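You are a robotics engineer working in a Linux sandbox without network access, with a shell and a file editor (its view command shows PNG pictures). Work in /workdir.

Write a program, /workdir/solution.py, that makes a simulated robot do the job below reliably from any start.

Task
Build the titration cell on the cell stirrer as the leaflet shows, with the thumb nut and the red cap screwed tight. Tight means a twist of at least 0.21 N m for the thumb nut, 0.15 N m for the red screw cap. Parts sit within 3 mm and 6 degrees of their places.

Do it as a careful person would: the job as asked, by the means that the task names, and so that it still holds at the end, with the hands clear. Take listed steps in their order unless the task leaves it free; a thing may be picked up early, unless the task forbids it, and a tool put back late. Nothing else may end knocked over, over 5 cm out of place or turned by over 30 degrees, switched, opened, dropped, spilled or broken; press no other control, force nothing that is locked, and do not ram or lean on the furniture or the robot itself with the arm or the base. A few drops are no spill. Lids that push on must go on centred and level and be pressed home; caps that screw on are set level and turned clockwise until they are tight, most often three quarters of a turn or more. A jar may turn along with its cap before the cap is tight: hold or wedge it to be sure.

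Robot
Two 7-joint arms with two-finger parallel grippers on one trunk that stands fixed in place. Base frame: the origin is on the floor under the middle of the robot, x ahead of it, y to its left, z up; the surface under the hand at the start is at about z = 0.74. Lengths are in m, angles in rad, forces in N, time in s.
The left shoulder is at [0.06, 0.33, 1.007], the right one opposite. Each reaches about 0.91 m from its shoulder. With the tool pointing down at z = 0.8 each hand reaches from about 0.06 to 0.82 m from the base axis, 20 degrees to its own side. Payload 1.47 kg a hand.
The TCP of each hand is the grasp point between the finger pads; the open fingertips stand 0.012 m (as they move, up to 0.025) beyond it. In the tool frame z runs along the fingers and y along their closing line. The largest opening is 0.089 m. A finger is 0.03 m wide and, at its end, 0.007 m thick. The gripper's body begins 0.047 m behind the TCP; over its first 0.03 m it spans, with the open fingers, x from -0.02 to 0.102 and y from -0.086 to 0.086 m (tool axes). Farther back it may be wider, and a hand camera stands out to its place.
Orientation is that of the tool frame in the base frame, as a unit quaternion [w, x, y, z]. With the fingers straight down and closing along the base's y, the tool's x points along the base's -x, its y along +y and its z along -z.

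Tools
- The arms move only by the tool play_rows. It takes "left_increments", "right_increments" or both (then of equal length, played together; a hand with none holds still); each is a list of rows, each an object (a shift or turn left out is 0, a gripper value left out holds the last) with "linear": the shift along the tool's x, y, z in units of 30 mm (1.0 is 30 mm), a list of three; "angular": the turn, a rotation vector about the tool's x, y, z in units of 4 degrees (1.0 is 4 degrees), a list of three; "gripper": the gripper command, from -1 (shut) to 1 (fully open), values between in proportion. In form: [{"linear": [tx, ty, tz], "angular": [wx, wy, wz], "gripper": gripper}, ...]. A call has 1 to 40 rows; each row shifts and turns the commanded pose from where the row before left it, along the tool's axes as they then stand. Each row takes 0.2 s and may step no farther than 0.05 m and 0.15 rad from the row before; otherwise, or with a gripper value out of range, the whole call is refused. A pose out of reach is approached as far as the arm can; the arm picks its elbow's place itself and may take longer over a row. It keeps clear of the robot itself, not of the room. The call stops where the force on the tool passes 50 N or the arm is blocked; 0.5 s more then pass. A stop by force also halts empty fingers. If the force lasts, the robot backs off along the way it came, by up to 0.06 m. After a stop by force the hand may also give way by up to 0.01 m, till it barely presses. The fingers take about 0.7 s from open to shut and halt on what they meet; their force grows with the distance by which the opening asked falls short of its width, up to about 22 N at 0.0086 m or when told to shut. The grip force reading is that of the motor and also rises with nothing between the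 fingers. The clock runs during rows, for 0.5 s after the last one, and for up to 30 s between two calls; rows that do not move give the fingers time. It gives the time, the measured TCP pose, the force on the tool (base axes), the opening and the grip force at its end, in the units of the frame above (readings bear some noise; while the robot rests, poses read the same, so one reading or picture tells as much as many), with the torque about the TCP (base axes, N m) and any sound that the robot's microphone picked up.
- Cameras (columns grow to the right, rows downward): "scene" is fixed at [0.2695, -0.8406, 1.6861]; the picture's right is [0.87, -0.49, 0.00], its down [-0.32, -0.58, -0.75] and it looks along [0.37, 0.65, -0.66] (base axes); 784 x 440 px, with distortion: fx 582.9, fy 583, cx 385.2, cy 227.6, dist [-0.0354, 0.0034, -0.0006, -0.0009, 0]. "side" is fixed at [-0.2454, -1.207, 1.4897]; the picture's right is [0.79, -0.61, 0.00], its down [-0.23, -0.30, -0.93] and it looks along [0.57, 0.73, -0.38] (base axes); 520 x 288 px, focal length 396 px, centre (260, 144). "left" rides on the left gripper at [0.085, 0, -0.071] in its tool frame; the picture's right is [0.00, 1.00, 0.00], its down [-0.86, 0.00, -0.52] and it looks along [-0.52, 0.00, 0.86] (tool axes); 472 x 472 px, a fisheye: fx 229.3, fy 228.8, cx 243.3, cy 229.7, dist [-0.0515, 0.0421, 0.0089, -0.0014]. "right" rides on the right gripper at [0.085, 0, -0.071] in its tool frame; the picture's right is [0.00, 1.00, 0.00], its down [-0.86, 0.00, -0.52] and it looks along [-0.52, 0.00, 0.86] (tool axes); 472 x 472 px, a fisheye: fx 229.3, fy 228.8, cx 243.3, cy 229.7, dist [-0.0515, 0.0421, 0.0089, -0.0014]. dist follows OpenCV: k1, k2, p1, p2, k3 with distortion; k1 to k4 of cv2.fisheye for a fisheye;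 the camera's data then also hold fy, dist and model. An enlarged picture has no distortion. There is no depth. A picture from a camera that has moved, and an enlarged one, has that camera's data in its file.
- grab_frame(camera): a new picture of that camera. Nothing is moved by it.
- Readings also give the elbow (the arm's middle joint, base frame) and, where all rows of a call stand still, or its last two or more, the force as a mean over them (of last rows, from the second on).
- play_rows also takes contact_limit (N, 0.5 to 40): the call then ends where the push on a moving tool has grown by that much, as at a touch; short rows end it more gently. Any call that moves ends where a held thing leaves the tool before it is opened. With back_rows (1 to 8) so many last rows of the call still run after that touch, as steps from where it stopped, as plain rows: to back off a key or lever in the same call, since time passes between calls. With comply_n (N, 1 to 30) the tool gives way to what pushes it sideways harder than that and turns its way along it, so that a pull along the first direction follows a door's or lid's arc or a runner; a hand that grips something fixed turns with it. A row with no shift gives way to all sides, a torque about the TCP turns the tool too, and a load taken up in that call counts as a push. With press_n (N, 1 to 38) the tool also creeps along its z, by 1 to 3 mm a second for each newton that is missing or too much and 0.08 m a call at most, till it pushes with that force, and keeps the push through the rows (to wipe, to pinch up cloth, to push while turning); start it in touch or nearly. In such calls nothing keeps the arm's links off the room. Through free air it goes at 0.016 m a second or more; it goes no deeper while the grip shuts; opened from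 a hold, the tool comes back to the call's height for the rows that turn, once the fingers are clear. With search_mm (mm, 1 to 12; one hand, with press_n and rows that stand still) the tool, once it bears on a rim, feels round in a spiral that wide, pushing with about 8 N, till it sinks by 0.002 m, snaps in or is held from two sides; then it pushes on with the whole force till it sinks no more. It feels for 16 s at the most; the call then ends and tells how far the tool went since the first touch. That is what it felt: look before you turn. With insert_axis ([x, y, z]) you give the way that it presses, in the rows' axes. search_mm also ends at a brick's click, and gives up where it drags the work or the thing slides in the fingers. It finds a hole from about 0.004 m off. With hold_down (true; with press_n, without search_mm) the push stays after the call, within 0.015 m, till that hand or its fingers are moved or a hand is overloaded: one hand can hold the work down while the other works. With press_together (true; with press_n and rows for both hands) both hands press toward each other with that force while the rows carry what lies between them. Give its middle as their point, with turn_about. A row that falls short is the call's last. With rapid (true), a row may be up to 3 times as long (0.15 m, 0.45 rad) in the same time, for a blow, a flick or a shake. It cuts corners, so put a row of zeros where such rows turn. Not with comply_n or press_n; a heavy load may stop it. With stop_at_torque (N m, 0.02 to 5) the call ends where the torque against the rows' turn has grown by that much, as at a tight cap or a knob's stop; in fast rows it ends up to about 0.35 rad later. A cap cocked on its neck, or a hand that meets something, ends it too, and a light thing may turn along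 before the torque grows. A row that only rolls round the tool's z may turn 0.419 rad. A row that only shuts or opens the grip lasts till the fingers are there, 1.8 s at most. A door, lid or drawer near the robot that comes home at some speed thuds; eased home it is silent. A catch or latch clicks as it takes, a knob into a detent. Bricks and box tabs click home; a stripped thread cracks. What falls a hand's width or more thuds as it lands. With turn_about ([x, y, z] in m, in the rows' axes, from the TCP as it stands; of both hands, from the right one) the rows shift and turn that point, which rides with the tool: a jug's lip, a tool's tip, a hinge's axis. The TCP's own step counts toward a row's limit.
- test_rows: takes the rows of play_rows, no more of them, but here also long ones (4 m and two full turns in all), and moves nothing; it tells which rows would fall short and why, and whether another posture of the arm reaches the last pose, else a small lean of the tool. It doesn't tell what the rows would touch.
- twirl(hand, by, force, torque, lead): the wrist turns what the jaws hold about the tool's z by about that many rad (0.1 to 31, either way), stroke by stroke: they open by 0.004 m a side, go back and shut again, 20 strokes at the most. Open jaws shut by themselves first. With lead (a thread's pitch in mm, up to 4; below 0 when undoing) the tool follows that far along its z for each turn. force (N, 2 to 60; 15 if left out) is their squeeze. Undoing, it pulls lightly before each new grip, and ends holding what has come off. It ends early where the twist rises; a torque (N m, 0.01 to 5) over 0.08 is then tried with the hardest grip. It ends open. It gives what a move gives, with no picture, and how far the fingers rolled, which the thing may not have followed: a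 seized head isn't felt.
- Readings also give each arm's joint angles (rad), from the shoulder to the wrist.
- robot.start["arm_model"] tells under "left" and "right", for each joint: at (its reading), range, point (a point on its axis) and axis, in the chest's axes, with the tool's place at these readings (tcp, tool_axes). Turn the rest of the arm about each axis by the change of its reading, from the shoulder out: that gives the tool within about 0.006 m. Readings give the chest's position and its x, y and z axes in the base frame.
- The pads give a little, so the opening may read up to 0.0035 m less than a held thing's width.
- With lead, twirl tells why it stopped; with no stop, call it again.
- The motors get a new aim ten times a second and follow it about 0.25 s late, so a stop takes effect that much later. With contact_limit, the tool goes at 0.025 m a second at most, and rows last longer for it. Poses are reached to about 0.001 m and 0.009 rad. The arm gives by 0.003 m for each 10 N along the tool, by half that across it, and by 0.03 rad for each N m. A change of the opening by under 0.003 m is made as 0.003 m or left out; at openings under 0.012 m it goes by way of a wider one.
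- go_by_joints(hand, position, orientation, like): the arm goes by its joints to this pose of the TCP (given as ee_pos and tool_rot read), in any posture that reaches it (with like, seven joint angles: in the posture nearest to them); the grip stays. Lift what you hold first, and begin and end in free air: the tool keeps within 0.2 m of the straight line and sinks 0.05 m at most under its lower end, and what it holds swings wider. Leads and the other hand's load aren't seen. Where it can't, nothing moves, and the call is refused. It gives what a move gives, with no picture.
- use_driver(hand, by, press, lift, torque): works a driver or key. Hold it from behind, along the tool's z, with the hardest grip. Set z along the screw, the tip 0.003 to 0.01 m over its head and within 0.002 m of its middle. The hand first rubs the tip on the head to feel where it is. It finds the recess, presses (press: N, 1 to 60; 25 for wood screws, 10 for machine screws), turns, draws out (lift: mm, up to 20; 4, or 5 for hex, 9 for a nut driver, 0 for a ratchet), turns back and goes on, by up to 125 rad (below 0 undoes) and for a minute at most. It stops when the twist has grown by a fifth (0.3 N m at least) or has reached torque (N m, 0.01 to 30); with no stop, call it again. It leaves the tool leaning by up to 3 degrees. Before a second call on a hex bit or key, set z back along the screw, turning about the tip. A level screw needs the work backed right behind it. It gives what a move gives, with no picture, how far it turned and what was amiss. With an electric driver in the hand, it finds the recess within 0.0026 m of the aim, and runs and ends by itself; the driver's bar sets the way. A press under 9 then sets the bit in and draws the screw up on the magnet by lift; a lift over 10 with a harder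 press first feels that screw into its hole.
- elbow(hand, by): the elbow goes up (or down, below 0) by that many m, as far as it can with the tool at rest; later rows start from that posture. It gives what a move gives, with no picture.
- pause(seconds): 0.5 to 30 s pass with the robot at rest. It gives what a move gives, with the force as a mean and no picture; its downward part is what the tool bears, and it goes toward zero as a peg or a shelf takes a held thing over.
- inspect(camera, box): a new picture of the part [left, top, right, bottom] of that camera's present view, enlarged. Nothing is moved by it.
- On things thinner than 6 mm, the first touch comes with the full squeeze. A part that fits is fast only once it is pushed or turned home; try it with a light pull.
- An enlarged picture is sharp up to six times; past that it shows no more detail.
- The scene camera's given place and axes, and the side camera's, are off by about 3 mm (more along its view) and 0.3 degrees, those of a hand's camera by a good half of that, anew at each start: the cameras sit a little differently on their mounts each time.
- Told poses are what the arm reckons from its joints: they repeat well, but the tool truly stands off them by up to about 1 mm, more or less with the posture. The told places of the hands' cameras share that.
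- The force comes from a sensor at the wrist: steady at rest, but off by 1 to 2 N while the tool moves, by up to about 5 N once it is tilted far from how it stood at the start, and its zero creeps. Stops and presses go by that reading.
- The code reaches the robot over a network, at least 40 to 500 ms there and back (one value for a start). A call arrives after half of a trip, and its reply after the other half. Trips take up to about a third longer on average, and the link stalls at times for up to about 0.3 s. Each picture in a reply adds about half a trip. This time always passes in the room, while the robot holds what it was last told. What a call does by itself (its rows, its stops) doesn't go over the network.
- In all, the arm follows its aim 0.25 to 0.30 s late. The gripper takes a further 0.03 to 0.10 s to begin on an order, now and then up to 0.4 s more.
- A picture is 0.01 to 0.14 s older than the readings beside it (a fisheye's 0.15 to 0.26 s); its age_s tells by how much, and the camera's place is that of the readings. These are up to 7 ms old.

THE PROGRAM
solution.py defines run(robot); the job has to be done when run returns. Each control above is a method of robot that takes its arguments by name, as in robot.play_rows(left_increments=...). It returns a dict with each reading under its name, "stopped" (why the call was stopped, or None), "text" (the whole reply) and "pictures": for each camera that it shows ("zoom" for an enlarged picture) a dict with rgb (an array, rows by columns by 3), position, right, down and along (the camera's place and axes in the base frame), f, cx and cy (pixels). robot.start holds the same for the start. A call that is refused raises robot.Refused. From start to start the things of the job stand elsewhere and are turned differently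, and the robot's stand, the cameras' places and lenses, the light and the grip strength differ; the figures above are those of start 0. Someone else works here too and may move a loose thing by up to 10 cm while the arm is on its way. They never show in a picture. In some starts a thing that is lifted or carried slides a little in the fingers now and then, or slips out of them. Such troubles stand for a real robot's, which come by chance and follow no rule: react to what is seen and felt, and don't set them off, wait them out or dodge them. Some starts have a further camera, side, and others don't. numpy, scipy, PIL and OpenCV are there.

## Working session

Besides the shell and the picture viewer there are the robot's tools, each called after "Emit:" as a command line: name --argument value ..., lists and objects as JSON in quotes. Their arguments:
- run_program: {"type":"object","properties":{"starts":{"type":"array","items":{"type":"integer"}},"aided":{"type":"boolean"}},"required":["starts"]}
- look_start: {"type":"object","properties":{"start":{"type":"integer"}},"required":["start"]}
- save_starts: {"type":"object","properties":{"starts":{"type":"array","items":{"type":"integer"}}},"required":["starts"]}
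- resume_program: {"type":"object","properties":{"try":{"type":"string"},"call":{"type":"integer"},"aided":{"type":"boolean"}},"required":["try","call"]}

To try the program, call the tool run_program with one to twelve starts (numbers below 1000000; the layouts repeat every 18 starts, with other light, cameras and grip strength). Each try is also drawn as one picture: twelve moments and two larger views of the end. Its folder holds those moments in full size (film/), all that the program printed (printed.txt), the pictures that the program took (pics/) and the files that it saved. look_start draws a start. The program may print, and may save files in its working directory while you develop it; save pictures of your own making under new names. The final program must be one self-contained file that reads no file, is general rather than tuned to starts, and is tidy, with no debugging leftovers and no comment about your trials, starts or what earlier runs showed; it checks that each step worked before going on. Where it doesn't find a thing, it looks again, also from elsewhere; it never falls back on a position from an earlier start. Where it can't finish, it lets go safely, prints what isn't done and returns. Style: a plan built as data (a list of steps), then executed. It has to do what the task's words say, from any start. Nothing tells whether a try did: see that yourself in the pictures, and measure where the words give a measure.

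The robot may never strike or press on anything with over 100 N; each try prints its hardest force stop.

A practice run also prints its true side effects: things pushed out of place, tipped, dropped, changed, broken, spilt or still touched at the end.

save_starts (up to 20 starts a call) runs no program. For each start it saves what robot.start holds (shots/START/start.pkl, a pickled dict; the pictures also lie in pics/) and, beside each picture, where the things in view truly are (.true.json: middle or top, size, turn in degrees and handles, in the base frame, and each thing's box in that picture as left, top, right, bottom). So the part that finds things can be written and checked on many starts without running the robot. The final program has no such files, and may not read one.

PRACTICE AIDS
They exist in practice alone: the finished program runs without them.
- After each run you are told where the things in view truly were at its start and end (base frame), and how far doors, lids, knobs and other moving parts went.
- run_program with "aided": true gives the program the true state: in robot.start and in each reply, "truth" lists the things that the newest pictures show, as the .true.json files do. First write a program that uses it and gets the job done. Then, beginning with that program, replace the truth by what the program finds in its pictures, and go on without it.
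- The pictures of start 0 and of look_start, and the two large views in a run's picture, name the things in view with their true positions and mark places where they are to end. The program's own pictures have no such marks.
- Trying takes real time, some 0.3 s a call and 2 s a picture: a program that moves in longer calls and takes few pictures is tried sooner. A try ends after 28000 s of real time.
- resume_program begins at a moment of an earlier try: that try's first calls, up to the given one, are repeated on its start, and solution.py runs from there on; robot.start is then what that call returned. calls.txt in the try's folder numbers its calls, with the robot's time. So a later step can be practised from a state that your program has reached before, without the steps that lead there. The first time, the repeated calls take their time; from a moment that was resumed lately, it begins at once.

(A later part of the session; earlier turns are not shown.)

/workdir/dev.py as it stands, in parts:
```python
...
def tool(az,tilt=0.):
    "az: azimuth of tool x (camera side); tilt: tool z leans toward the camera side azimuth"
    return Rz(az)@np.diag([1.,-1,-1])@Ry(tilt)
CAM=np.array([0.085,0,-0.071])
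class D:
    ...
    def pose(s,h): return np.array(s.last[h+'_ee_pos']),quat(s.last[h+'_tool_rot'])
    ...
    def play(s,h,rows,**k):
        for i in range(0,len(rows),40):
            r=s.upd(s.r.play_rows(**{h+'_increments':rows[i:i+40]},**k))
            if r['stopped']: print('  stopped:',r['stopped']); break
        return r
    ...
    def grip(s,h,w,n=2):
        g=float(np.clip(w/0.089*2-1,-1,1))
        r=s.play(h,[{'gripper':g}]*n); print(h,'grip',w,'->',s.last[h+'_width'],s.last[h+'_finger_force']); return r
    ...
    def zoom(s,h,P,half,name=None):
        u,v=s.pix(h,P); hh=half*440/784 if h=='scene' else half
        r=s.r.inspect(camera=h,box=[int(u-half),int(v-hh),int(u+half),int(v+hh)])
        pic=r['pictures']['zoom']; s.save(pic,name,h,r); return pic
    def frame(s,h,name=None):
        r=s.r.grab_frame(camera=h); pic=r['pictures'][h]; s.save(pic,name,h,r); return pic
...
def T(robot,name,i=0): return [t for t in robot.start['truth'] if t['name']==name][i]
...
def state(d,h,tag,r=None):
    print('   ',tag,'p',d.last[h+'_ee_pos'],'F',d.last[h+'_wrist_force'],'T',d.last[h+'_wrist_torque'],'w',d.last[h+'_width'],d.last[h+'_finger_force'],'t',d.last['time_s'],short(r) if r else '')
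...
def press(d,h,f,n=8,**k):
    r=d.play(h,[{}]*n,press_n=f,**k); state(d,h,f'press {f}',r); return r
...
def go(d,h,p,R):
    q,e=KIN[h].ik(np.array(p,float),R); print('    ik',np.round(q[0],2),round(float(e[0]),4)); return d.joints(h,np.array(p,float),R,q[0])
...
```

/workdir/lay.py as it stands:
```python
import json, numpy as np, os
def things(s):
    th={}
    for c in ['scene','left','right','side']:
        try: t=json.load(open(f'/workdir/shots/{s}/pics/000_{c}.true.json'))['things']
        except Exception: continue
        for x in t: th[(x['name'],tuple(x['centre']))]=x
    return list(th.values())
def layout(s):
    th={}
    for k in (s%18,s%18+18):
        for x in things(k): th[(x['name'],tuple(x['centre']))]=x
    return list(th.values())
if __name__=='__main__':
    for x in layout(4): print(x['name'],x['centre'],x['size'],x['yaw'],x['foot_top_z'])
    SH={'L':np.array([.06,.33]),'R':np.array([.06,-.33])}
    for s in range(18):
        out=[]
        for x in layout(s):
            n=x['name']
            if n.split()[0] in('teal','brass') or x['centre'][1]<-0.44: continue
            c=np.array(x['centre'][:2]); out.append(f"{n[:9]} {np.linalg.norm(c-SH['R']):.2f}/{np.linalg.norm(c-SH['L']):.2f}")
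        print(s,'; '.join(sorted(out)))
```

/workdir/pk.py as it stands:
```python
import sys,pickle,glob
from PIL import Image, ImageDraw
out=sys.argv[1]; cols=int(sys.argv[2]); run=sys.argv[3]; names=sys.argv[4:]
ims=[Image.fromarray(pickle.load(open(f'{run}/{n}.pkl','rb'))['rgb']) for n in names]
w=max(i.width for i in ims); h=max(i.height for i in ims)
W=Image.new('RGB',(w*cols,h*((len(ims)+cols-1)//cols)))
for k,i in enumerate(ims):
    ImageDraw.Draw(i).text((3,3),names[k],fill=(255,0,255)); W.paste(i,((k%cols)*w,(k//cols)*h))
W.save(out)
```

```bash
cd /workdir; head -85 runs/012_start4/printed.txt | sed -e 's/the commanded pose.*//' | cut -c1-140 | grep -v shut; grep -E "right_wrist|right move|left move" runs/009_start4/printed.txt | head -0; grep -n " move " runs/009_start4/printed.txt | cut -c1-130 | sed -n '1,22p'
```

```text
[ 0.3399 -0.17    0.9453] [0.515, -0.492, 0.005, 2.567, 0.0, 1.059, -0.876]
right grip 0.038 -> 0.0376 0.1
right move [ 0.3399 -0.17    0.9753] err [-0.2  0.1  0.2] 0.23 F [0.0, 0.3, 0.1] w 0.0376 0.0 t 99.2
    ik [ 0.25 -0.72  0.    2.71  0.47  1.02 -1.37] 0.0
right joints [ 0.3381 -0.1803  0.9765] err [-0.2  0.2 -0.1] [0.265, -0.726, -0.016, 2.712, 0.457, 1.014, -1.36] None t 100.5
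right move [ 0.3381 -0.1803  0.9465] err [ 0.5 -0.2  0.3] 0.19 F [0.1, -0.2, 0.1] w 0.0376 0.2 t 101.9
    turn p [0.3299, -0.1682, 0.9459] F [-0.2, 1.0, -0.1] T [0.06, -0.01, 0.02] w 0.0275 28.0 t 105.7 
    turn p [0.3302, -0.168, 0.9462] F [0.0, -0.3, 2.8] T [-0.02, -0.02, 0.0] w 0.0272 27.7 t 112.6 
    TRUTH cell stirrer [0.386, -0.149, 0.831] [0.74, 0.921] 114.0 0
    TRUTH thumb nut [0.34, -0.17, 0.925] [0.917, 0.933] -16.0 0
    turn p [0.3299, -0.168, 0.946] F [-3.1, -0.9, 0.2] T [0.05, 0.0, 0.0] w 0.0275 27.6 t 120.0 
    turn p [0.33, -0.1679, 0.9456] F [-0.9, -0.5, -0.1] T [0.02, -0.01, 0.01] w 0.0272 28.0 t 127.0 
    turn p [0.3299, -0.1683, 0.9459] F [0.5, -0.5, -0.1] T [0.07, -0.05, -0.03] w 0.0275 28.2 t 133.8 
    TRUTH cell stirrer [0.386, -0.149, 0.831] [0.74, 0.921] 115.0 0
    TRUTH thumb nut [0.34, -0.17, 0.924] [0.916, 0.932] 72.0 0
    turn p [0.3303, -0.1682, 0.9459] F [-0.6, -2.7, 1.1] T [-0.03, -0.01, -0.07] w 0.0275 27.8 t 141.0 
    turn p [0.3302, -0.1681, 0.9454] F [-3.1, -1.7, 0.8] T [0.06, -0.04, -0.01] w 0.0275 27.8 t 148.1 
    turn p [0.3307, -0.1682, 0.9454] F [2.7, -2.9, 1.4] T [0.03, -0.04, -0.01] w 0.0275 27.6 t 155.2 
    TRUTH cell stirrer [0.386, -0.149, 0.831] [0.74, 0.921] 115.0 0
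    TRUTH thumb nut [0.34, -0.17, 0.923] [0.915, 0.931] 161.0 0
right move [ 0.3393 -0.1803  0.9759] err [-1.2  0.3 -0.4] 0.28 F [0.2, 0.0, -0.3] w 0.0376 0.1 t 159.2
    ik [ 0.52 -0.52  0.    2.49 -0.    1.16 -1.99] 0.0
right joints [ 0.3399 -0.17    0.9763] err [0.4 0.2 0.1] [0.518, -0.511, 0.002, 2.491, 0.0, 1.166, -1.997] None t 160.7
right move [ 0.3399 -0.17    0.9463] err [-0.2 -0.4 -0. ] 0.5 F [-0.1, 0.0, 0.2] w 0.0376 0.1 t 162.0
    turn p [0.3401, -0.1703, 0.9456] F [3.1, 1.6, 0.1] T [-0.04, 0.03, 0.02] w 0.028 28.6 t 165.5 
[-0.243, -0.635, 0.674, 2.548, 0.419, 1.147, 1.45]
[0.527, -0.494, -0.007, 2.571, -0.003, 1.058, -1.986]
    turn p [0.3402, -0.1702, 0.9444] F [1.1, 0.5, 0.0] T [-0.02, 0.05, 0.02] w 0.028 27.8 t 172.2 
[-0.23, -0.628, 0.667, 2.55, 0.412, 1.14, 1.454]
[0.539, -0.492, -0.019, 2.571, -0.009, 1.059, -1.983]
    turn p [0.3402, -0.1702, 0.9442] F [-0.4, 0.2, 3.3] T [-0.01, 0.03, 0.03] w 0.028 28.1 t 178.7 
[-0.222, -0.627, 0.66, 2.553, 0.407, 1.134, 1.461]
[0.552, -0.49, -0.033, 2.574, -0.014, 1.054, -1.979]
    TRUTH cell stirrer [0.385, -0.149, 0.831] [0.74, 0.921] 115.0 0
    TRUTH thumb nut [0.34, -0.17, 0.921] [0.913, 0.929] -133.0 0
    turn p [0.3402, -0.1702, 0.9428] F [1.8, 0.4, 0.0] T [0.01, 0.08, 0.03] w 0.0275 27.7 t 185.6 
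[-0.225, -0.621, 0.663, 2.553, 0.408, 1.134, 1.456]
[0.539, -0.485, -0.021, 2.573, -0.007, 1.054, -1.983]
    turn p [0.3398, -0.1706, 0.9415] F [-0.2, -1.2, 1.1] T [0.0, -0.07, 0.03] w 0.0275 28.0 t 192.1 
[-0.215, -0.62, 0.656, 2.56, 0.405, 1.126, 1.463]
[0.557, -0.487, -0.038, 2.578, -0.016, 1.047, -1.977]
    turn p [0.3398, -0.1702, 0.9403] F [-0.1, 0.7, -0.1] T [-0.07, -0.01, 0.02] w 0.0272 28.1 t 199.0 
[-0.223, -0.621, 0.667, 2.56, 0.412, 1.126, 1.457]
[0.536, -0.485, -0.017, 2.578, -0.005, 1.047, -1.986]
    TRUTH cell stirrer [0.385, -0.149, 0.831] [0.74, 0.921] 115.0 0
    TRUTH thumb nut [0.34, -0.17, 0.919] [0.911, 0.927] -69.0 0
0 -1.92 [-0.08, 0.11, 0.0] [0.9, 0.7, 0.1] 
1 -1.855 [-0.05, 0.11, -0.02] [0.9, 0.3, 0.1] 
2 -1.787 [0.03, 0.02, 0.01] [0.0, -0.2, -0.1] 
3 -1.724 [0.07, -0.16, 0.02] [-1.1, -0.9, 0.7] 
4 -1.656 [-0.01, 0.06, 0.0] [0.5, 0.5, 0.1] 
5 -1.595 [0.06, -0.14, -0.02] [-0.6, -0.1, 0.0] 
6 -1.531 [-0.03, 0.01, -0.02] [0.4, 0.3, -0.1] 
7 -1.461 [0.04, 0.0, 0.0] [0.0, 0.0, 0.0] 
8 -1.4 [0.04, 0.17, 0.0] [1.6, 0.3, 0.1] 
9 -1.337 [0.02, -0.01, 0.02] [-1.0, 0.0, 0.4] 
10 -1.271 [0.02, 0.13, -0.01] [0.8, 0.5, 0.0] 
11 -1.206 [0.0, -0.04, 0.01] [-0.2, -0.2, 0.2] 
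12 -1.145 [-0.04, -0.12, 0.02] [-0.9, -0.1, 0.0] 
13 -1.077 [0.01, -0.03, 0.01] [0.0, -0.3, 0.2] 
14 -1.014 [-0.06, -0.03, 0.02] [-0.2, 0.5, 0.1] 
15 -0.951 [0.03, 0.02, -0.03] [0.2, 0.0, 0.0] 
16 -0.887 [0.05, 0.04, -0.02] [0.7, -0.4, 0.0] 
17 -0.822 [-0.01, -0.05, 0.0] [-0.2, 0.0, 0.1] 
18 -0.756 [0.08, 0.06, -0.01] [0.2, -0.4, 0.1] 
19 -0.691 [-0.03, -0.02, 0.01] [-0.7, 0.6, 0.1] 
20 -0.625 [0.03, -0.03, -0.02] [-0.1, 0.1, 0.1] 
21 -0.569 [0.01, -0.02, 0.02] [0.0, -0.4, 0.1] 
22 -0.501 [-0.04, -0.04, 0.02] [-0.4, 0.0, 0.4] 
23 -0.44 [0.02, 0.05, 0.02] [0.0, 0.3, 0.3] 
24 -0.372 [-0.17, -0.08, 0.01] [0.0, 0.7, 0.2] 
5:left move [0.383 0.099 0.857] err [0.2 0.8 0.6] 0.15 F [0.0, -0.3, 0.5] w 0.0888 0.1 t 7.3
6:left move [0.383 0.099 0.832] err [ 0.  -0.6 -0.7] 0.1 F [-0.2, 0.2, -0.2] w 0.0888 0.1 t 8.7
8:left move [0.383 0.099 0.862] err [-0.2 -0.3  0.1] 0.15 F [0.1, 0.0, -1.1] w 0.0752 27.7 t 11.5
9:left move [0.383 0.099 1.   ] err [-0.8 -0.1 -0.7] 0.48 F [0.2, 0.1, -1.4] w 0.0752 28.0 t 12.8
13:left move [ 0.4024 -0.1417  0.892 ] err [-0.4 -0.4 -0.4] 0.42 F [-0.1, 0.3, -1.4] w 0.0744 25.9 t 17.3
21:left move [ 0.4024 -0.1419  0.8938] err [-0.3  0.2  0.6] 0.16 F [0.0, 0.1, 0.0] w 0.0888 0.1 t 24.5
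22:left move [ 0.4024 -0.1419  1.03  ] err [-0.7 -0.1 -0.9] 0.0 F [0.1, -0.1, -0.2] w 0.0888 0.0 t 25.9
25:left move [0.608  0.143  0.8145] err [0.6 0.5 1.4] 0.36 F [0.2, 0.1, 0.7] w 0.0317 0.0 t 30.6
26:left move [0.608  0.143  0.7695] err [-0.6 -0.3 -1.2] 0.22 F [-0.2, 0.1, 0.2] w 0.0317 0.1 t 32.3
28:left move [0.608  0.143  0.7995] err [-0.7  0.1 -0.6] 0.19 F [0.0, 0.0, -0.2] w 0.0195 27.7 t 34.6
29:left move [0.608 0.143 1.   ] err [-0.5  0.3 -0.5] 0.22 F [0.0, 0.0, -0.4] w 0.0195 27.9 t 36.4
33:left move [ 0.4024 -0.1417  0.905 ] err [-0.  -0.4 -0.1] 0.01 F [-0.3, 0.2, 0.3] w 0.0195 28.0 t 40.7
34:left move [ 0.4024 -0.1417  0.862 ] err [-0.1 -0.3  0. ] 0.1 F [0.0, 0.0, 0.1] w 0.0195 28.0 t 41.6
37:left move [ 0.4024 -0.1417  1.    ] err [ 1.3 -0.2  0. ] 0.1 F [-0.1, 0.2, 0.4] w 0.0253 0.0 t 44.3
41:left move [0.4512 0.3038 0.7844] err [-0.  -0.  -0.2] 0.37 F [0.0, 0.4, -0.1] w 0.0888 0.0 t 48.6
42:left move [0.4512 0.3038 0.7594] err [-0.   0.1 -0.5] 0.48 F [0.0, 0.1, 0.2] w 0.0888 0.0 t 50.0
44:left move [0.4512 0.3038 0.7894] err [0.4 0.1 0.7] 0.17 F [0.0, 0.0, -0.8] w 0.0861 27.9 t 52.8
45:left move [0.4512 0.3038 1.    ] err [ 0.4  0.1 -0.8] 0.35 F [0.1, 0.1, -1.2] w 0.0861 27.9 t 54.6
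49:left move [ 0.4024 -0.1417  0.9384] err [-0.  -0.   0.8] 0.16 F [-1.0, -0.4, 0.2] w 0.0861 27.3 t 58.4
56:left move [ 0.4031 -0.1424  0.9143] err [ -0.9   1.3 -17.1] 0.0 F [-0.2, -0.1, 0.1] w 0.0888 0.1 t 68.9
57:left move [ 0.4031 -0.1424  1.03  ] err [ 0.5 -0.2 -0.7] 0.11 F [0.0, -0.2, -0.3] w 0.0888 0.0 t 70.3
63:right move [ 0.407  -0.036   0.8058] err [ 1.4 -0.4  0.1] 0.21 F [-0.1, 0.2, 0.1] w 0.04 0.0 t 76.7
```

```bash
cd /workdir
awk '$2>300 && $2<316' runs/011_start4/calls.txt
cat > e10.py <<'E'
def tr(d,name,h='right'):
    r=d.r.grab_frame(camera=h)
    for t in r['truth']:
        if t['name']==name and t['foot_top_z'][0]>0.8: print('    TRUTH',name,t['centre'],t['foot_top_z'],t['tilt'])
def run(robot):
    d=D(robot); rad=np.radians; h='right'
    p0,R=d.pose(h); P=np.array([0.3936,-0.1178,0.938]); cur=[p0.copy()]
    print(p0)
    def mv(p): d.play(h,[{'linear':list(map(float,R.T@(p-d.pose(h)[0])/0.03))},{}])
    for ax in (0,1):
      for o in (1.5,2.2,3.0,-1.5,-2.2,-3.0):
        mv(P+R[:,ax]*o*1e-3); e=R.T@(d.pose(h)[0]-P)
        r=d.play(h,[{'linear':[0,0,0.002/0.03]}]*6,contact_limit=6)
        print('ax',ax,'off',o,np.round(e*1e3,1),'->',np.round(R.T@(d.pose(h)[0]-P)*1e3,1),r['right_wrist_force'],r['right_width'],bool(r['stopped']))
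        q=d.pose(h)[0]; mv(np.array([q[0],q[1],0.938]))
      tr(d,'narrow joint sleeve')
    for ax,o in ((0,3),(1,-3),(0,-3.5)):
        mv(P+R[:,ax]*o*1e-3); r=d.play(h,[{'linear':[0,0,0.002/0.03]}]*6,contact_limit=3); state(d,h,'touch',r)
        press(d,h,8,search_mm=4); tr(d,'narrow joint sleeve'); d.zoom(h,[0.3936,-0.1178,0.9],50,f's{ax}{o}')
        q=d.pose(h)[0]; d.play(h,[{'linear':[0,0,-0.004/0.03]}]*6); state(d,h,'up'); mv(P);mv(P); tr(d,'narrow joint sleeve')
E
cat dev.py e10.py > solution.py
```

```text
99 300.5 s play_rows
100 301.6 s play_rows
101 303.0 s play_rows
102 304.1 s play_rows
103 305.6 s play_rows
104 307.1 s go_by_joints
105 308.5 s play_rows
106 309.5 s play_rows
107 310.4 s play_rows
108 311.4 s play_rows
109 311.4 s grab_frame
110 311.5 s inspect
111 313.1 s play_rows
112 314.7 s play_rows
```

Emit:
resume_program --try "011_start4" --call 108 --aided true

```text
start 4: the program ran to its end; ended at 393 s after 65 calls; force stops 0; side effects: kc sleeve right is still touched; picture: runs/013_start4/film.png
truly, at the start (base frame, m): cell stirrer middle [0.386, -0.149, 0.831], turned 114.0 degrees; glass cell body middle [0.383, 0.099, 0.79], turned 38.0 degrees; stirring disc middle [0.608, 0.143, 0.745], turned 132.0 degrees; cell lid middle [0.469, 0.301, 0.76], turned -99.0 degrees; rubber septum middle [0.565, -0.304, 0.774], turned -99.0 degrees; wide joint sleeve middle [0.582, -0.185, 0.772], turned -99.0 degrees; narrow joint sleeve middle [0.576, -0.225, 0.772], turned -99.0 degrees; narrow joint sleeve middle [0.571, -0.265, 0.772], turned -99.0 degrees; generator electrode middle [0.678, -0.075, 0.785], turned 149.0 degrees; orange drying tube middle [0.628, -0.233, 0.793], turned -99.0 degrees;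 black indicator electrode middle [0.622, -0.272, 0.796], turned -99.0 degrees; gas inlet tube middle [0.616, -0.312, 0.794], turned -99.0 degrees; thumb nut middle [0.407, -0.036, 0.748], turned 164.0 degrees; red screw cap middle [0.605, 0.025, 0.751], turned -106.0 degrees; electrode holder middle [0.599, -0.249, 0.757], turned -99.0 degrees; turntable knob middle [0.5, -0.495, 0.748], turned 90.0 degrees
truly, at the end (base frame, m): cell stirrer middle [0.386, -0.149, 0.831], turned 115.0 degrees; glass cell body middle [0.402, -0.143, 0.832], turned 126.0 degrees; stirring disc middle [0.401, -0.141, 0.791], turned -131.0 degrees; cell lid middle [0.386, -0.149, 0.896], turned 114.0 degrees; rubber septum middle [0.427, -0.131, 0.917], turned 38.0 degrees; wide joint sleeve middle [0.582, -0.185, 0.772], turned -99.0 degrees; narrow joint sleeve middle [0.576, -0.225, 0.772], turned -99.0 degrees; narrow joint sleeve middle [0.394, -0.117, 0.911], turned -110.0 degrees; generator electrode middle [0.678, -0.075, 0.785], turned 149.0 degrees; orange drying tube middle [0.628, -0.233, 0.793], turned -99.0 degrees; black indicator electrode middle [0.622, -0.272, 0.796], turned -99.0 degrees; gas inlet tube middle [0.616, -0.312, 0.794], turned -99.0 degrees; thumb nut middle [0.34, -0.17, 0.918], turned 91.0 degrees; red screw cap middle [0.605, 0.025, 0.751], turned -106.0 degrees; electrode holder middle [0.599, -0.249, 0.757], turned -99.0 degrees; turntable knob middle [0.5, -0.495, 0.748], turned 90.0 degrees
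 joint sleeve [0.394, -0.115, 0.91] [0.899, 0.92] 0
  stopped: stopped in row 5 (right hand): the force on the tool changed by as much as was asked; the commanded pose now lies on the row's line, as far along as the tool got
    touch p [0.3964, -0.1188, 0.9325] F [0.3, -0.1, 0.3] T [-0.01, 0.04, 0.01] w 0.0189 27.8 t 358.0 
  stopped: stopped in row 8 (right hand): it sank and bears again, or is held from two sides; the commanded pose is now the measured one
    press 8 p [0.3938, -0.1174, 0.9204] F [0.1, -0.3, 1.0] T [0.01, 0.05, 0.0] w 0.0189 27.8 t 363.3 the right tool went since the first touch: [-0.0034, 0.001, -0.0121]
    TRUTH narrow joint sleeve [0.394, -0.117, 0.893] [0.882, 0.903] 0
    up p [0.3942, -0.1174, 0.9446] F [0.1, 0.0, -0.4] T [0.01, 0.01, 0.0] w 0.0189 27.6 t 365.2 
    TRUTH narrow joint sleeve [0.393, -0.117, 0.91] [0.899, 0.92] 0
  stopped: stopped in row 6 (right hand): the force on the tool changed by as much as was asked; the commanded pose now lies on the row's line, as far along as the tool got
    touch p [0.3953, -0.115, 0.9323] F [0.3, -0.2, 0.4] T [0.0, 0.05, 0.01] w 0.0189 27.3 t 369.9 
  stopped: stopped in row 8 (right hand): it sank and bears again, or is held from two sides; the commanded pose is now the measured one
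    press 8 p [0.3939, -0.1179, 0.9199] F [0.4, 0.1, 0.4] T [0.0, 0.03, 0.0] w 0.0189 27.8 t 376.6 the right tool went since the first touch: [-0.0019, -0.0035, -0.0123]
    TRUTH narrow joint sleeve [0.394, -0.118, 0.893] [0.882, 0.903] 0
    up p [0.3937, -0.118, 0.944] F [0.2, -0.1, -0.4] T [0.0, 0.05, 0.01] w 0.0189 27.9 t 378.6 
    TRUTH narrow joint sleeve [0.392, -0.117, 0.911] [0.9, 0.921] 0
  stopped: stopped in row 5 (right hand): the force on the tool changed by as much as was asked; the commanded pose now lies on the row's line, as far along as the tool got
    touch p [0.3905, -0.1164, 0.9319] F [0.2, -0.2, 0.4] T [0.01, 0.05, 0.0] w 0.0189 27.8 t 383.2 
  stopped: stopped in row 8 (right hand): it sank and bears again, or is held from two sides; the commanded pose is now the measured one
    press 8 p [0.3935, -0.1179, 0.9199] F [0.5, -0.2, 0.0] T [0.0, 0.06, 0.02] w 0.0189 28.0 t 389.3 the right tool went since the first touch: [0.0021, -0.0017, -0.0119]
    TRUTH narrow joint sleeve [0.393, -0.117, 0.893] [0.882, 0.903] 1
    up p [0.3932, -0.1182, 0.9438] F [0.5, -0.2, -0.3] T [0.02, 0.07, 0.01] w 0.0189 27.9 t 391.2 
    TRUTH narrow joint sleeve [0.394, -0.117, 0.911] [0.9, 0.921] 1
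```

```bash
cd /workdir; grep -E "^ax" runs/013_start4/printed.txt | cut -c1-140
```

```text
ax 0 off 1.5 [1.3 0.6 0.4] -> [ 0.9  0.  12.4] [0.2, 0.0, 0.1] 0.0189 False
ax 0 off 2.2 [ 2.5  0.  -0.1] -> [2.6 0.1 5.7] [0.2, -0.3, 0.5] 0.0189 True
ax 0 off 3.0 [ 2.7 -0.3 -0.4] -> [ 2.9 -0.4  5.9] [0.5, -0.2, 0.4] 0.0189 True
ax 0 off -1.5 [-1.7  0.3  0.4] -> [-1.5 -0.   5.9] [0.4, -0.2, 0.7] 0.0189 True
ax 0 off -2.2 [-2.   0.4 -0.1] -> [-1.3  0.1  5.7] [-0.1, -0.3, 0.2] 0.0189 True
ax 0 off -3.0 [-3.3  0.6 -0.2] -> [-2.9  0.   5.6] [0.3, -0.2, 0.1] 0.0189 True
ax 1 off 1.5 [0.1 1.1 0.7] -> [0.1 0.8 5.8] [1.0, 0.2, 0.2] 0.0189 True
ax 1 off 2.2 [-0.5  1.9  0.1] -> [0.4 1.9 5.9] [0.0, -0.2, 0.7] 0.0189 True
ax 1 off 3.0 [ 0.3  2.3 -0. ] -> [0.1 2.5 5.7] [0.4, 0.0, -0.1] 0.0189 True
ax 1 off -1.5 [ 0.1 -1.5  0.5] -> [ 0.7 -2.2  5.6] [0.4, -0.1, 0.4] 0.0189 True
ax 1 off -2.2 [-0.1 -3.1  0.2] -> [-0.  -3.2  5.6] [0.5, -0.2, 0.3] 0.0189 True
ax 1 off -3.0 [ 0.4 -3.3 -0.1] -> [-0.1 -3.1  5.6] [0.1, 0.0, 0.3] 0.0189 True
```

```bash
cd /workdir
python3 - <<'E'
import lay,pickle
for s in range(36):
    for x in lay.things(s):
        if 'leaf' in x['name']: print(s,x)
import glob
for f in sorted(glob.glob('runs/003_start16/leaf*.pkl'))[:2]:
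    p=pickle.load(open(f,'rb')); print(f,[t for t in (p.get('truth') or []) if 'leaf' in t['name']], {k:v for k,v in p.items() if k not in('rgb','truth')})
d=pickle.load(open('shots/0/start.pkl','rb')); print({k:v for k,v in d['pictures']['left'].items() if k!='rgb'}); print(list(d)); print(list(d['arm_model']), list(d['arm_model']['left']))
E
python3 pk.py v/a.png 3 runs/006_start11 lid_under lid_side lid_obl; ls runs/006_start11
```

```text
13 {'name': 'cell leaflet', 'centre': [0.815, -0.074, 0.873], 'size': [0.42, 0.193, 0.265], 'yaw': -95.0, 'tilt': 0, 'foot_top_z': [0.74, 1.005], 'box': [286, 75, 422, 206]}
runs/003_start16/leaf.pkl [] {'position': array([ 0.4767, -0.2127,  1.1049]), 'right': array([-6.421e-01,  7.666e-01,  4.000e-04]), 'down': array([0.5763, 0.4824, 0.6597]), 'along': array([ 0.5055,  0.4238, -0.7515]), 'f': 229.3, 'cx': 243.3, 'cy': 229.7, 'fy': 228.8, 'dist': array([-0.0515,  0.0421,  0.0089, -0.0014]), 'model': 'fisheye', 'age_s': 0.237, 'cam': 'right', 'tcp': (array([ 0.55  , -0.1508,  1.0507]), array([[-0.75371591, -0.64335196,  0.13420354],
       [-0.63306229,  0.76556922,  0.11461198],
       [-0.17647794,  0.00142568, -0.98430356]])), 'width': 0.0888}
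runs/003_start16/leaf0.pkl [] {'position': array([ 0.4767, -0.2127,  1.105 ]), 'right': array([-6.419e-01,  7.668e-01,  1.000e-04]), 'down': array([0.5763, 0.4823, 0.6598]), 'along': array([ 0.5058,  0.4235, -0.7515]), 'f': 789.0, 'cx': 339.3, 'cy': -74.1, 'age_s': 0.231, 'cam': 'right', 'tcp': (array([ 0.55  , -0.1508,  1.0507]), array([[-0.75371591, -0.64335196,  0.13420354],
       [-0.63306229,  0.76556922,  0.11461198],
       [-0.17647794,  0.00142568, -0.98430356]])), 'width': 0.0888}
{'position': array([0.3537, 0.1412, 1.1281]), 'right': array([-0.001 ,  1.    ,  0.0013]), 'down': array([8.567e-01, 2.000e-04, 5.159e-01]), 'along': array([ 0.5159,  0.0016, -0.8567]), 'f': 229.3, 'cx': 243.3, 'cy': 229.7, 'fy': 228.8, 'dist': array([-0.0515,  0.0421,  0.0089, -0.0014]), 'model': 'fisheye', 'age_s': 0.197}
['stopped', 'text', 'time_s', 'left_ee_pos', 'left_tool_rot', 'left_wrist_force', 'left_wrist_torque', 'left_width', 'left_finger_force', 'left_joint angles', 'left_elbow', 'right_ee_pos', 'right_tool_rot', 'right_wrist_force', 'right_wrist_torque', 'right_width', 'right_finger_force', 'right_joint angles', 'right_elbow', 'chest position', 'chest axes', 'pictures', 'arm_model']
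['left', 'right'] ['at', 'range', 'point', 'axis', 'slides', 'tcp', 'tool_axes']
body_own.pkl
body_side.pkl
body_under.pkl
calls.txt
disc_own.pkl
disc_side.pkl
disc_under.pkl
film
film.png
lid_obl.pkl
lid_own.pkl
lid_side.pkl
lid_side2.pkl
lid_top.pkl
lid_under.pkl
nut_own.pkl
nut_side.pkl
nut_under.pkl
pics
printed.txt
solution.py
st1.pkl
st2.pkl
st3.pkl
```

View /workdir/v/a.png

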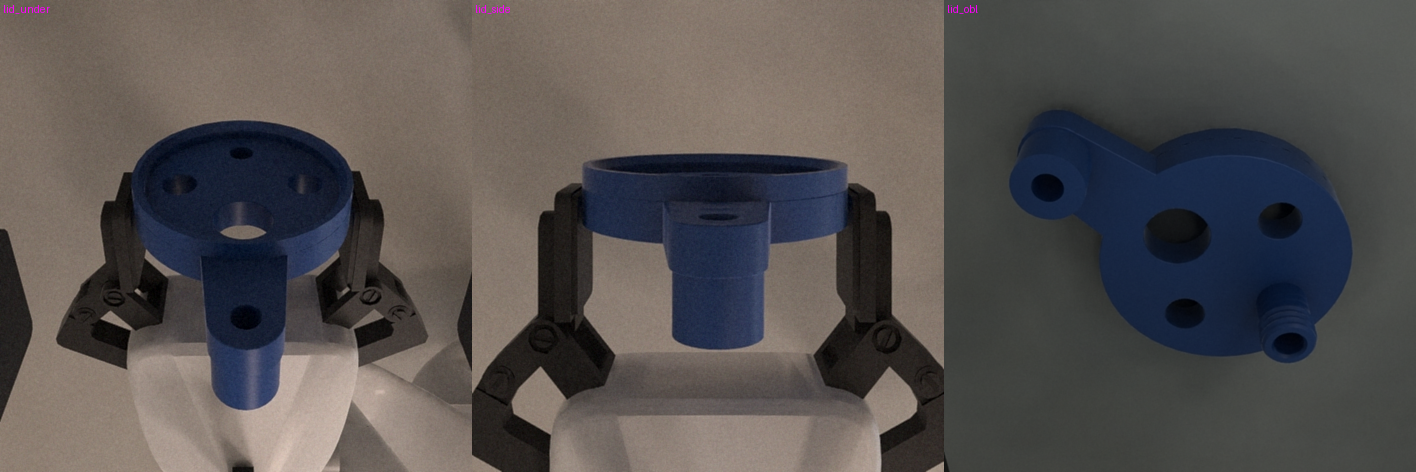

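```bash
cd /workdir; cat > e11.py <<'E'
def run(robot):
    d=D(robot); rad=np.radians
    for h,sg in (('left',1),('right',-1)):
        go(d,h,[0.28,0.33*sg,1.12],tool(0,rad(10)))
    for h,sg in (('left',1),('right',-1)):
        for k,(x,y) in enumerate([(0.46,0.28),(0.70,0.28),(0.62,0.06)] if sg>0 else [(0.46,-0.26),(0.70,-0.2),(0.46,-0.0)]):
            az=np.arctan2(y-0.33*sg,x-0.06); R=tool(az,rad(15)); go(d,h,np.array([x,y,1.16])-R@CAM,R)
            if k==0: d.grip(h,0.089,2)
            d.frame(h,f'{h}{k}_f'); d.zoom(h,[x,y,0.74],120,f'{h}{k}_z')
            if k==1:
                for w in (0.02,0.04):
                    d.grip(h,w,4); p,R=d.pose(h); d.zoom(h,p+R[:,2]*0.018,40 if w<0.03 else 60,f'{h}_fing{int(w*1000)}')
                d.grip(h,0.089,4)
        go(d,h,[0.28,0.33*sg,1.12],tool(0,rad(10)))
    d.frame('scene','scene')
    d.grip('left',0,1); d.grip('right',0,1)
E
cat dev.py e11.py > solution.py
```

```text
(no output)
```

Emit:
run_program --starts '[0,1,2,3,5,6,7,8,9,10,12,13]' --aided true

```text
start 0: the program ran to its end; ended at 47 s after 37 calls; force stops 0; side effects: none; picture: runs/014_start0/film.png
truly, at the start (base frame, m): cell stirrer middle [0.643, 0.005, 0.831], turned -179.0 degrees; glass cell body middle [0.781, 0.189, 0.79], turned 23.0 degrees; stirring disc middle [0.586, -0.212, 0.745], turned -86.0 degrees; cell lid middle [0.62, 0.265, 0.76], turned 141.0 degrees; rubber septum middle [0.726, -0.309, 0.774], turned -73.0 degrees; wide joint sleeve middle [0.69, -0.195, 0.772], turned -73.0 degrees; narrow joint sleeve middle [0.702, -0.233, 0.772], turned -73.0 degrees; narrow joint sleeve middle [0.714, -0.271, 0.772], turned -73.0 degrees; generator electrode middle [0.742, -0.029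, 0.785], turned -32.0 degrees; orange drying tube middle [0.751, -0.217, 0.793], turned -73.0 degrees; black indicator electrode middle [0.763, -0.256, 0.796], turned -73.0 degrees; gas inlet tube middle [0.775, -0.294, 0.794], turned -73.0 degrees; thumb nut middle [0.538, 0.07, 0.748], turned 145.0 degrees; red screw cap middle [0.546, -0.006, 0.751], turned -146.0 degrees
truly, at the end (base frame, m): cell stirrer middle [0.643, 0.005, 0.831], turned -179.0 degrees; glass cell body middle [0.781, 0.189, 0.79], turned 23.0 degrees; stirring disc middle [0.586, -0.212, 0.745], turned -86.0 degrees; cell lid middle [0.62, 0.265, 0.76], turned 141.0 degrees; rubber septum middle [0.726, -0.309, 0.774], turned -73.0 degrees; wide joint sleeve middle [0.69, -0.195, 0.772], turned -73.0 degrees; narrow joint sleeve middle [0.702, -0.233, 0.772], turned -73.0 degrees; narrow joint sleeve middle [0.714, -0.271, 0.772], turned -73.0 degrees; generator electrode middle [0.742, -0.029, 0.785], turned -32.0 degrees; orange drying tube middle [0.751, -0.217, 0.793], turned -73.0 degrees; black indicator electrode middle [0.763, -0.256, 0.796], turned -73.0 degrees; gas inlet tube middle [0.775, -0.294, 0.794], turned -73.0 degrees; thumb nut middle [0.538, 0.07, 0.748], turned 145.0 degrees; red screw cap middle [0.546, -0.006, 0.751], turned -146.0 degrees
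    ik [ 0.   -1.    0.    2.38  0.    1.59  0.  ] 0.0
left joints [0.28 0.33 1.12] err [ 137.6 -133.7  -36.2] [0.674, -0.374, -0.278, 2.07, -0.061, 1.395, -2.058] stopped (left hand): the arm was blocked; the commanded pose is now the measured one t 2.1
    ik [-0.   -1.01  0.    2.38 -0.    1.59 -0.  ] 0.0
right joints [ 0.28 -0.33  1.12] err [-0.1  0.2  0.1] [0.012, -1.004, -0.003, 2.382, -0.007, 1.59, 0.012] None t 5.7
    ik [ 0.12 -0.7   0.    2.43  0.    1.15  0.  ] 0.0
left joints [0.3968 0.2879 1.0694] err [ 19.5 -87.1  12.4] [0.517, -0.379, -0.157, 2.094, -0.016, 1.377, -1.946] stopped (left hand): the arm was blocked (forearm on something outside); the commanded pose is now the measured one t 8.0
left grip 0.089 -> 0.0888 0.0
    ik [0.08 0.13 0.   1.67 0.   1.08 0.  ] 0.0
left joints [0.6365 0.285  1.0694] err [-0.2 -0.2 -0.1] [0.089, 0.127, -0.014, 1.674, 0.007, 1.077, -0.005] None t 12.8
left grip 0.02 -> 0.0196 0.0
left grip 0.04 -> 0.0396 0.0
left grip 0.089 -> 0.0888 0.1
    ik [0.45 0.06 0.   1.76 0.   1.06 0.  ] 0.0
left joints [0.5626 0.0877 1.0694] err [0.9 1.  0.6] [0.283, 0.058, 0.171, 1.759, -0.016, 1.059, 0.01] None t 22.1
    ik [ 0.   -1.    0.    2.38  0.    1.59  0.  ] 0.0
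left joints [0.28 0.33 1.12] err [0.2 0.2 0. ] [0.0, -1.004, 0.002, 2.382, -0.002, 1.588, 0.003] None t 25.5
    ik [ 0.17 -0.69  0.    2.42 -0.    1.15 -0.  ] 0.0
right joints [ 0.3972 -0.271   1.0694] err [ 0.3  0.1 -0.2] [0.166, -0.682, 0.003, 2.416, 0.007, 1.15, -0.003] None t 27.0
right grip 0.089 -> 0.0888 0.1
    ik [ 0.2   0.17  0.    1.62  0.    1.09 -0.  ] 0.0
right joints [ 0.6375 -0.2127  1.0694] err [-0.6 -1.2  0.8] [0.175, 0.166, 0.026, 1.623, -0.005, 1.091, 0.005] None t 31.3
right grip 0.02 -> 0.0196 0.0
right grip 0.04 -> 0.0396 0.0
right grip 0.089 -> 0.0888 0.1
    ik [ 0.69 -0.29  0.    2.12  0.    1.04 -0.  ] 0.0
right joints [ 0.4108 -0.0406  1.0694] err [-0.9  1.   0.2] [0.688, -0.291, 0.009, 2.126, -0.009, 1.042, 0.007] None t 40.7
    ik [-0.   -1.01  0.    2.38 -0.    1.59 -0.  ] 0.0
right joints [ 0.28 -0.33  1.12] err [-0.7 -0.3  0.1] [0.002, -1.005, 0.0, 2.384, -0.002, 1.59, 0.0] None t 43.2
left grip 0 -> 0.0 17.5
right grip 0 -> 0.0 13.3

start 1: the program ran to its end; ended at 46 s after 37 calls; force stops 0; side effects: none; picture: runs/014_start1/film.png
truly, at the start (base frame, m): cell stirrer middle [0.66, -0.01, 0.831], turned 168.0 degrees; glass cell body middle [0.456, 0.172, 0.79], turned -45.0 degrees; stirring disc middle [0.685, 0.284, 0.745], turned 0.0 degrees; cell lid middle [0.597, 0.15, 0.76], turned -77.0 degrees; rubber septum middle [0.585, -0.275, 0.774], turned -105.0 degrees; wide joint sleeve middle [0.617, -0.159, 0.772], turned -105.0 degrees; narrow joint sleeve middle [0.606, -0.198, 0.772], turned -105.0 degrees; narrow joint sleeve middle [0.596, -0.236, 0.772], turned -105.0 degrees; generator electrode middle [0.491, -0.212, 0.785], turned 41.0 degrees; orange drying tube middle [0.657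, -0.211, 0.793], turned -105.0 degrees; black indicator electrode middle [0.646, -0.25, 0.796], turned -105.0 degrees; gas inlet tube middle [0.635, -0.289, 0.794], turned -105.0 degrees; thumb nut middle [0.733, 0.21, 0.748], turned 132.0 degrees; red screw cap middle [0.53, -0.054, 0.751], turned 21.0 degrees; electrode holder middle [0.626, -0.224, 0.757], turned -105.0 degrees
truly, at the end (base frame, m): cell stirrer middle [0.66, -0.01, 0.831], turned 168.0 degrees; glass cell body middle [0.456, 0.172, 0.79], turned -45.0 degrees; stirring disc middle [0.685, 0.284, 0.745], turned 0.0 degrees; cell lid middle [0.597, 0.15, 0.76], turned -77.0 degrees; rubber septum middle [0.585, -0.275, 0.774], turned -105.0 degrees; wide joint sleeve middle [0.617, -0.159, 0.772], turned -105.0 degrees; narrow joint sleeve middle [0.606, -0.198, 0.772], turned -105.0 degrees; narrow joint sleeve middle [0.596, -0.236, 0.772], turned -105.0 degrees; generator electrode middle [0.491, -0.212, 0.785], turned 41.0 degrees; orange drying tube middle [0.657, -0.211, 0.793], turned -105.0 degrees; black indicator electrode middle [0.646, -0.25, 0.796], turned -105.0 degrees; gas inlet tube middle [0.635, -0.289, 0.794], turned -105.0 degrees; thumb nut middle [0.733, 0.21, 0.748], turned 132.0 degrees; red screw cap middle [0.53, -0.054, 0.751], turned 21.0 degrees
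    ik [ 0.   -1.    0.    2.38  0.    1.59  0.  ] 0.0
left joints [0.28 0.33 1.12] err [ 127.2 -116.   -44.1] [0.541, -0.428, -0.19, 2.147, -0.047, 1.372, -1.986] stopped (left hand): the arm was blocked (forearm on something outside); the commanded pose is now the measured one t 2.0
    ik [-0.   -1.01  0.    2.38 -0.    1.59 -0.  ] 0.0
right joints [ 0.28 -0.33  1.12] err [-0.4 -0.6 -0.6] [0.005, -1.005, -0.002, 2.384, -0.003, 1.59, 0.005] None t 5.6
    ik [ 0.12 -0.7   0.    2.43  0.    1.15  0.  ] 0.0
left joints [0.3968 0.2879 1.0694] err [0.  0.1 0.1] [0.103, -0.702, 0.016, 2.429, 0.016, 1.148, -0.014] None t 8.7
left grip 0.089 -> 0.0887 0.1
    ik [0.08 0.13 0.   1.67 0.   1.08 0.  ] 0.0
left joints [0.6365 0.285  1.0694] err [-0.1  0.   0.3] [0.075, 0.131, 0.003, 1.669, -0.002, 1.084, 0.002] None t 12.8
left grip 0.02 -> 0.0196 0.1
left grip 0.04 -> 0.0396 0.0
left grip 0.089 -> 0.0887 0.2
    ik [0.45 0.06 0.   1.76 0.   1.06 0.  ] 0.0
left joints [0.5626 0.0877 1.0694] err [ 0.3  0.5 -0.1] [0.267, 0.061, 0.187, 1.756, -0.016, 1.065, 0.01] None t 22.3
    ik [ 0.   -1.    0.    2.38  0.    1.59  0.  ] 0.0
left joints [0.28 0.33 1.12] err [ 0.6  0.3 -0.4] [0.002, -1.002, 0.0, 2.382, -0.003, 1.588, 0.002] None t 25.6
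    ik [ 0.17 -0.69  0.    2.42 -0.    1.15 -0.  ] 0.0
right joints [ 0.3972 -0.271   1.0694] err [ 0.3 -0.1 -0. ] [0.168, -0.682, 0.005, 2.414, 0.003, 1.154, -0.002] None t 27.0
right grip 0.089 -> 0.0887 0.1
    ik [ 0.2   0.17  0.    1.62  0.    1.09 -0.  ] 0.0
right joints [ 0.6375 -0.2127  1.0694] err [ 0.6 -0.  -0.8] [0.175, 0.171, 0.03, 1.62, -0.009, 1.091, 0.009] None t 30.4
right grip 0.02 -> 0.0204 0.1
right grip 0.04 -> 0.0393 0.1
right grip 0.089 -> 0.0887 0.0
    ik [ 0.69 -0.29  0.    2.12  0.    1.04 -0.  ] 0.0
right joints [ 0.4108 -0.0406  1.0694] err [ 0.5 -0.3 -0.2] [0.689, -0.286, 0.0, 2.121, 0.002, 1.049, 0.0] None t 39.2
    ik [-0.   -1.01  0.    2.38 -0.    1.59 -0.  ] 0.0
right joints [ 0.28 -0.33  1.12] err [ 0.4 -0.5  0.5] [-0.002, -1.005, -0.002, 2.384, 0.0, 1.585, -0.002] None t 41.5
left grip 0 -> 0.0 22.9
right grip 0 -> 0.0 21.9

start 2: the program ran to its end; ended at 44 s after 37 calls; force stops 0; side effects: none; picture: runs/014_start2/film.png
truly, at the start (base frame, m): cell stirrer middle [0.597, 0.02, 0.831], turned -106.0 degrees; glass cell body middle [0.441, 0.115, 0.79], turned 175.0 degrees; stirring disc middle [0.523, -0.131, 0.745], turned -29.0 degrees; cell lid middle [0.661, 0.195, 0.76], turned -76.0 degrees; rubber septum middle [0.638, -0.289, 0.774], turned -77.0 degrees; wide joint sleeve middle [0.61, -0.172, 0.772], turned -77.0 degrees; narrow joint sleeve middle [0.619, -0.211, 0.772], turned -77.0 degrees; narrow joint sleeve middle [0.629, -0.25, 0.772], turned -77.0 degrees; generator electrode middle [0.678, -0.12, 0.785], turned 57.0 degrees; orange drying tube middle [0.67, -0.199, 0.793], turned -77.0 degrees; black indicator electrode middle [0.679, -0.238, 0.796], turned -77.0 degrees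; gas inlet tube middle [0.688, -0.277, 0.794], turned -77.0 degrees; thumb nut middle [0.547, -0.188, 0.748], turned -61.0 degrees; red screw cap middle [0.382, -0.087, 0.751], turned -180.0 degrees; electrode holder middle [0.649, -0.225, 0.757], turned -77.0 degrees; turntable knob middle [0.5, -0.495, 0.748], turned 90.0 degrees
truly, at the end (base frame, m): cell stirrer middle [0.597, 0.02, 0.831], turned -106.0 degrees; glass cell body middle [0.441, 0.115, 0.79], turned 175.0 degrees; stirring disc middle [0.523, -0.131, 0.745], turned -29.0 degrees; cell lid middle [0.661, 0.195, 0.76], turned -76.0 degrees; rubber septum middle [0.638, -0.289, 0.774], turned -77.0 degrees; wide joint sleeve middle [0.61, -0.172, 0.772], turned -77.0 degrees; narrow joint sleeve middle [0.619, -0.211, 0.772], turned -77.0 degrees; narrow joint sleeve middle [0.629, -0.25, 0.772], turned -77.0 degrees; generator electrode middle [0.678, -0.12, 0.785], turned 57.0 degrees; orange drying tube middle [0.67, -0.199, 0.793], turned -77.0 degrees; black indicator electrode middle [0.679, -0.238, 0.796], turned -77.0 degrees; gas inlet tube middle [0.688, -0.277, 0.794], turned -77.0 degrees; thumb nut middle [0.547, -0.188, 0.748], turned -61.0 degrees; red screw cap middle [0.382, -0.087, 0.751], turned -180.0 degrees
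    ik [ 0.   -1.    0.    2.38  0.    1.59  0.  ] 0.0
left joints [0.28 0.33 1.12] err [-0.5  0.   0. ] [-0.003, -1.007, 0.003, 2.384, 0.002, 1.588, 0.002] None t 3.7
    ik [-0.   -1.01  0.    2.38 -0.    1.59 -0.  ] 0.0
right joints [ 0.28 -0.33  1.12] err [ 0.1 -0.1 -0.2] [0.0, -1.004, 0.002, 2.382, -0.002, 1.588, 0.0] None t 7.2
    ik [ 0.12 -0.7   0.    2.43  0.    1.15  0.  ] 0.0
left joints [0.3968 0.2879 1.0694] err [-0.5  0.4  0.5] [0.117, -0.696, 0.005, 2.423, 0.003, 1.159, 0.0] None t 8.6
left grip 0.089 -> 0.0887 0.0
    ik [0.08 0.13 0.   1.67 0.   1.08 0.  ] 0.0
left joints [0.6365 0.285  1.0694] err [0.5 0.3 0.3] [0.089, 0.131, -0.014, 1.667, 0.005, 1.082, -0.005] None t 11.7
left grip 0.02 -> 0.0205 0.0
left grip 0.04 -> 0.0393 0.0
left grip 0.089 -> 0.0887 0.0
    ik [0.45 0.06 0.   1.76 0.   1.06 0.  ] 0.0
left joints [0.5626 0.0877 1.0694] err [ 0.2  1.3 -0. ] [0.283, 0.058, 0.171, 1.759, -0.014, 1.063, 0.009] None t 20.2
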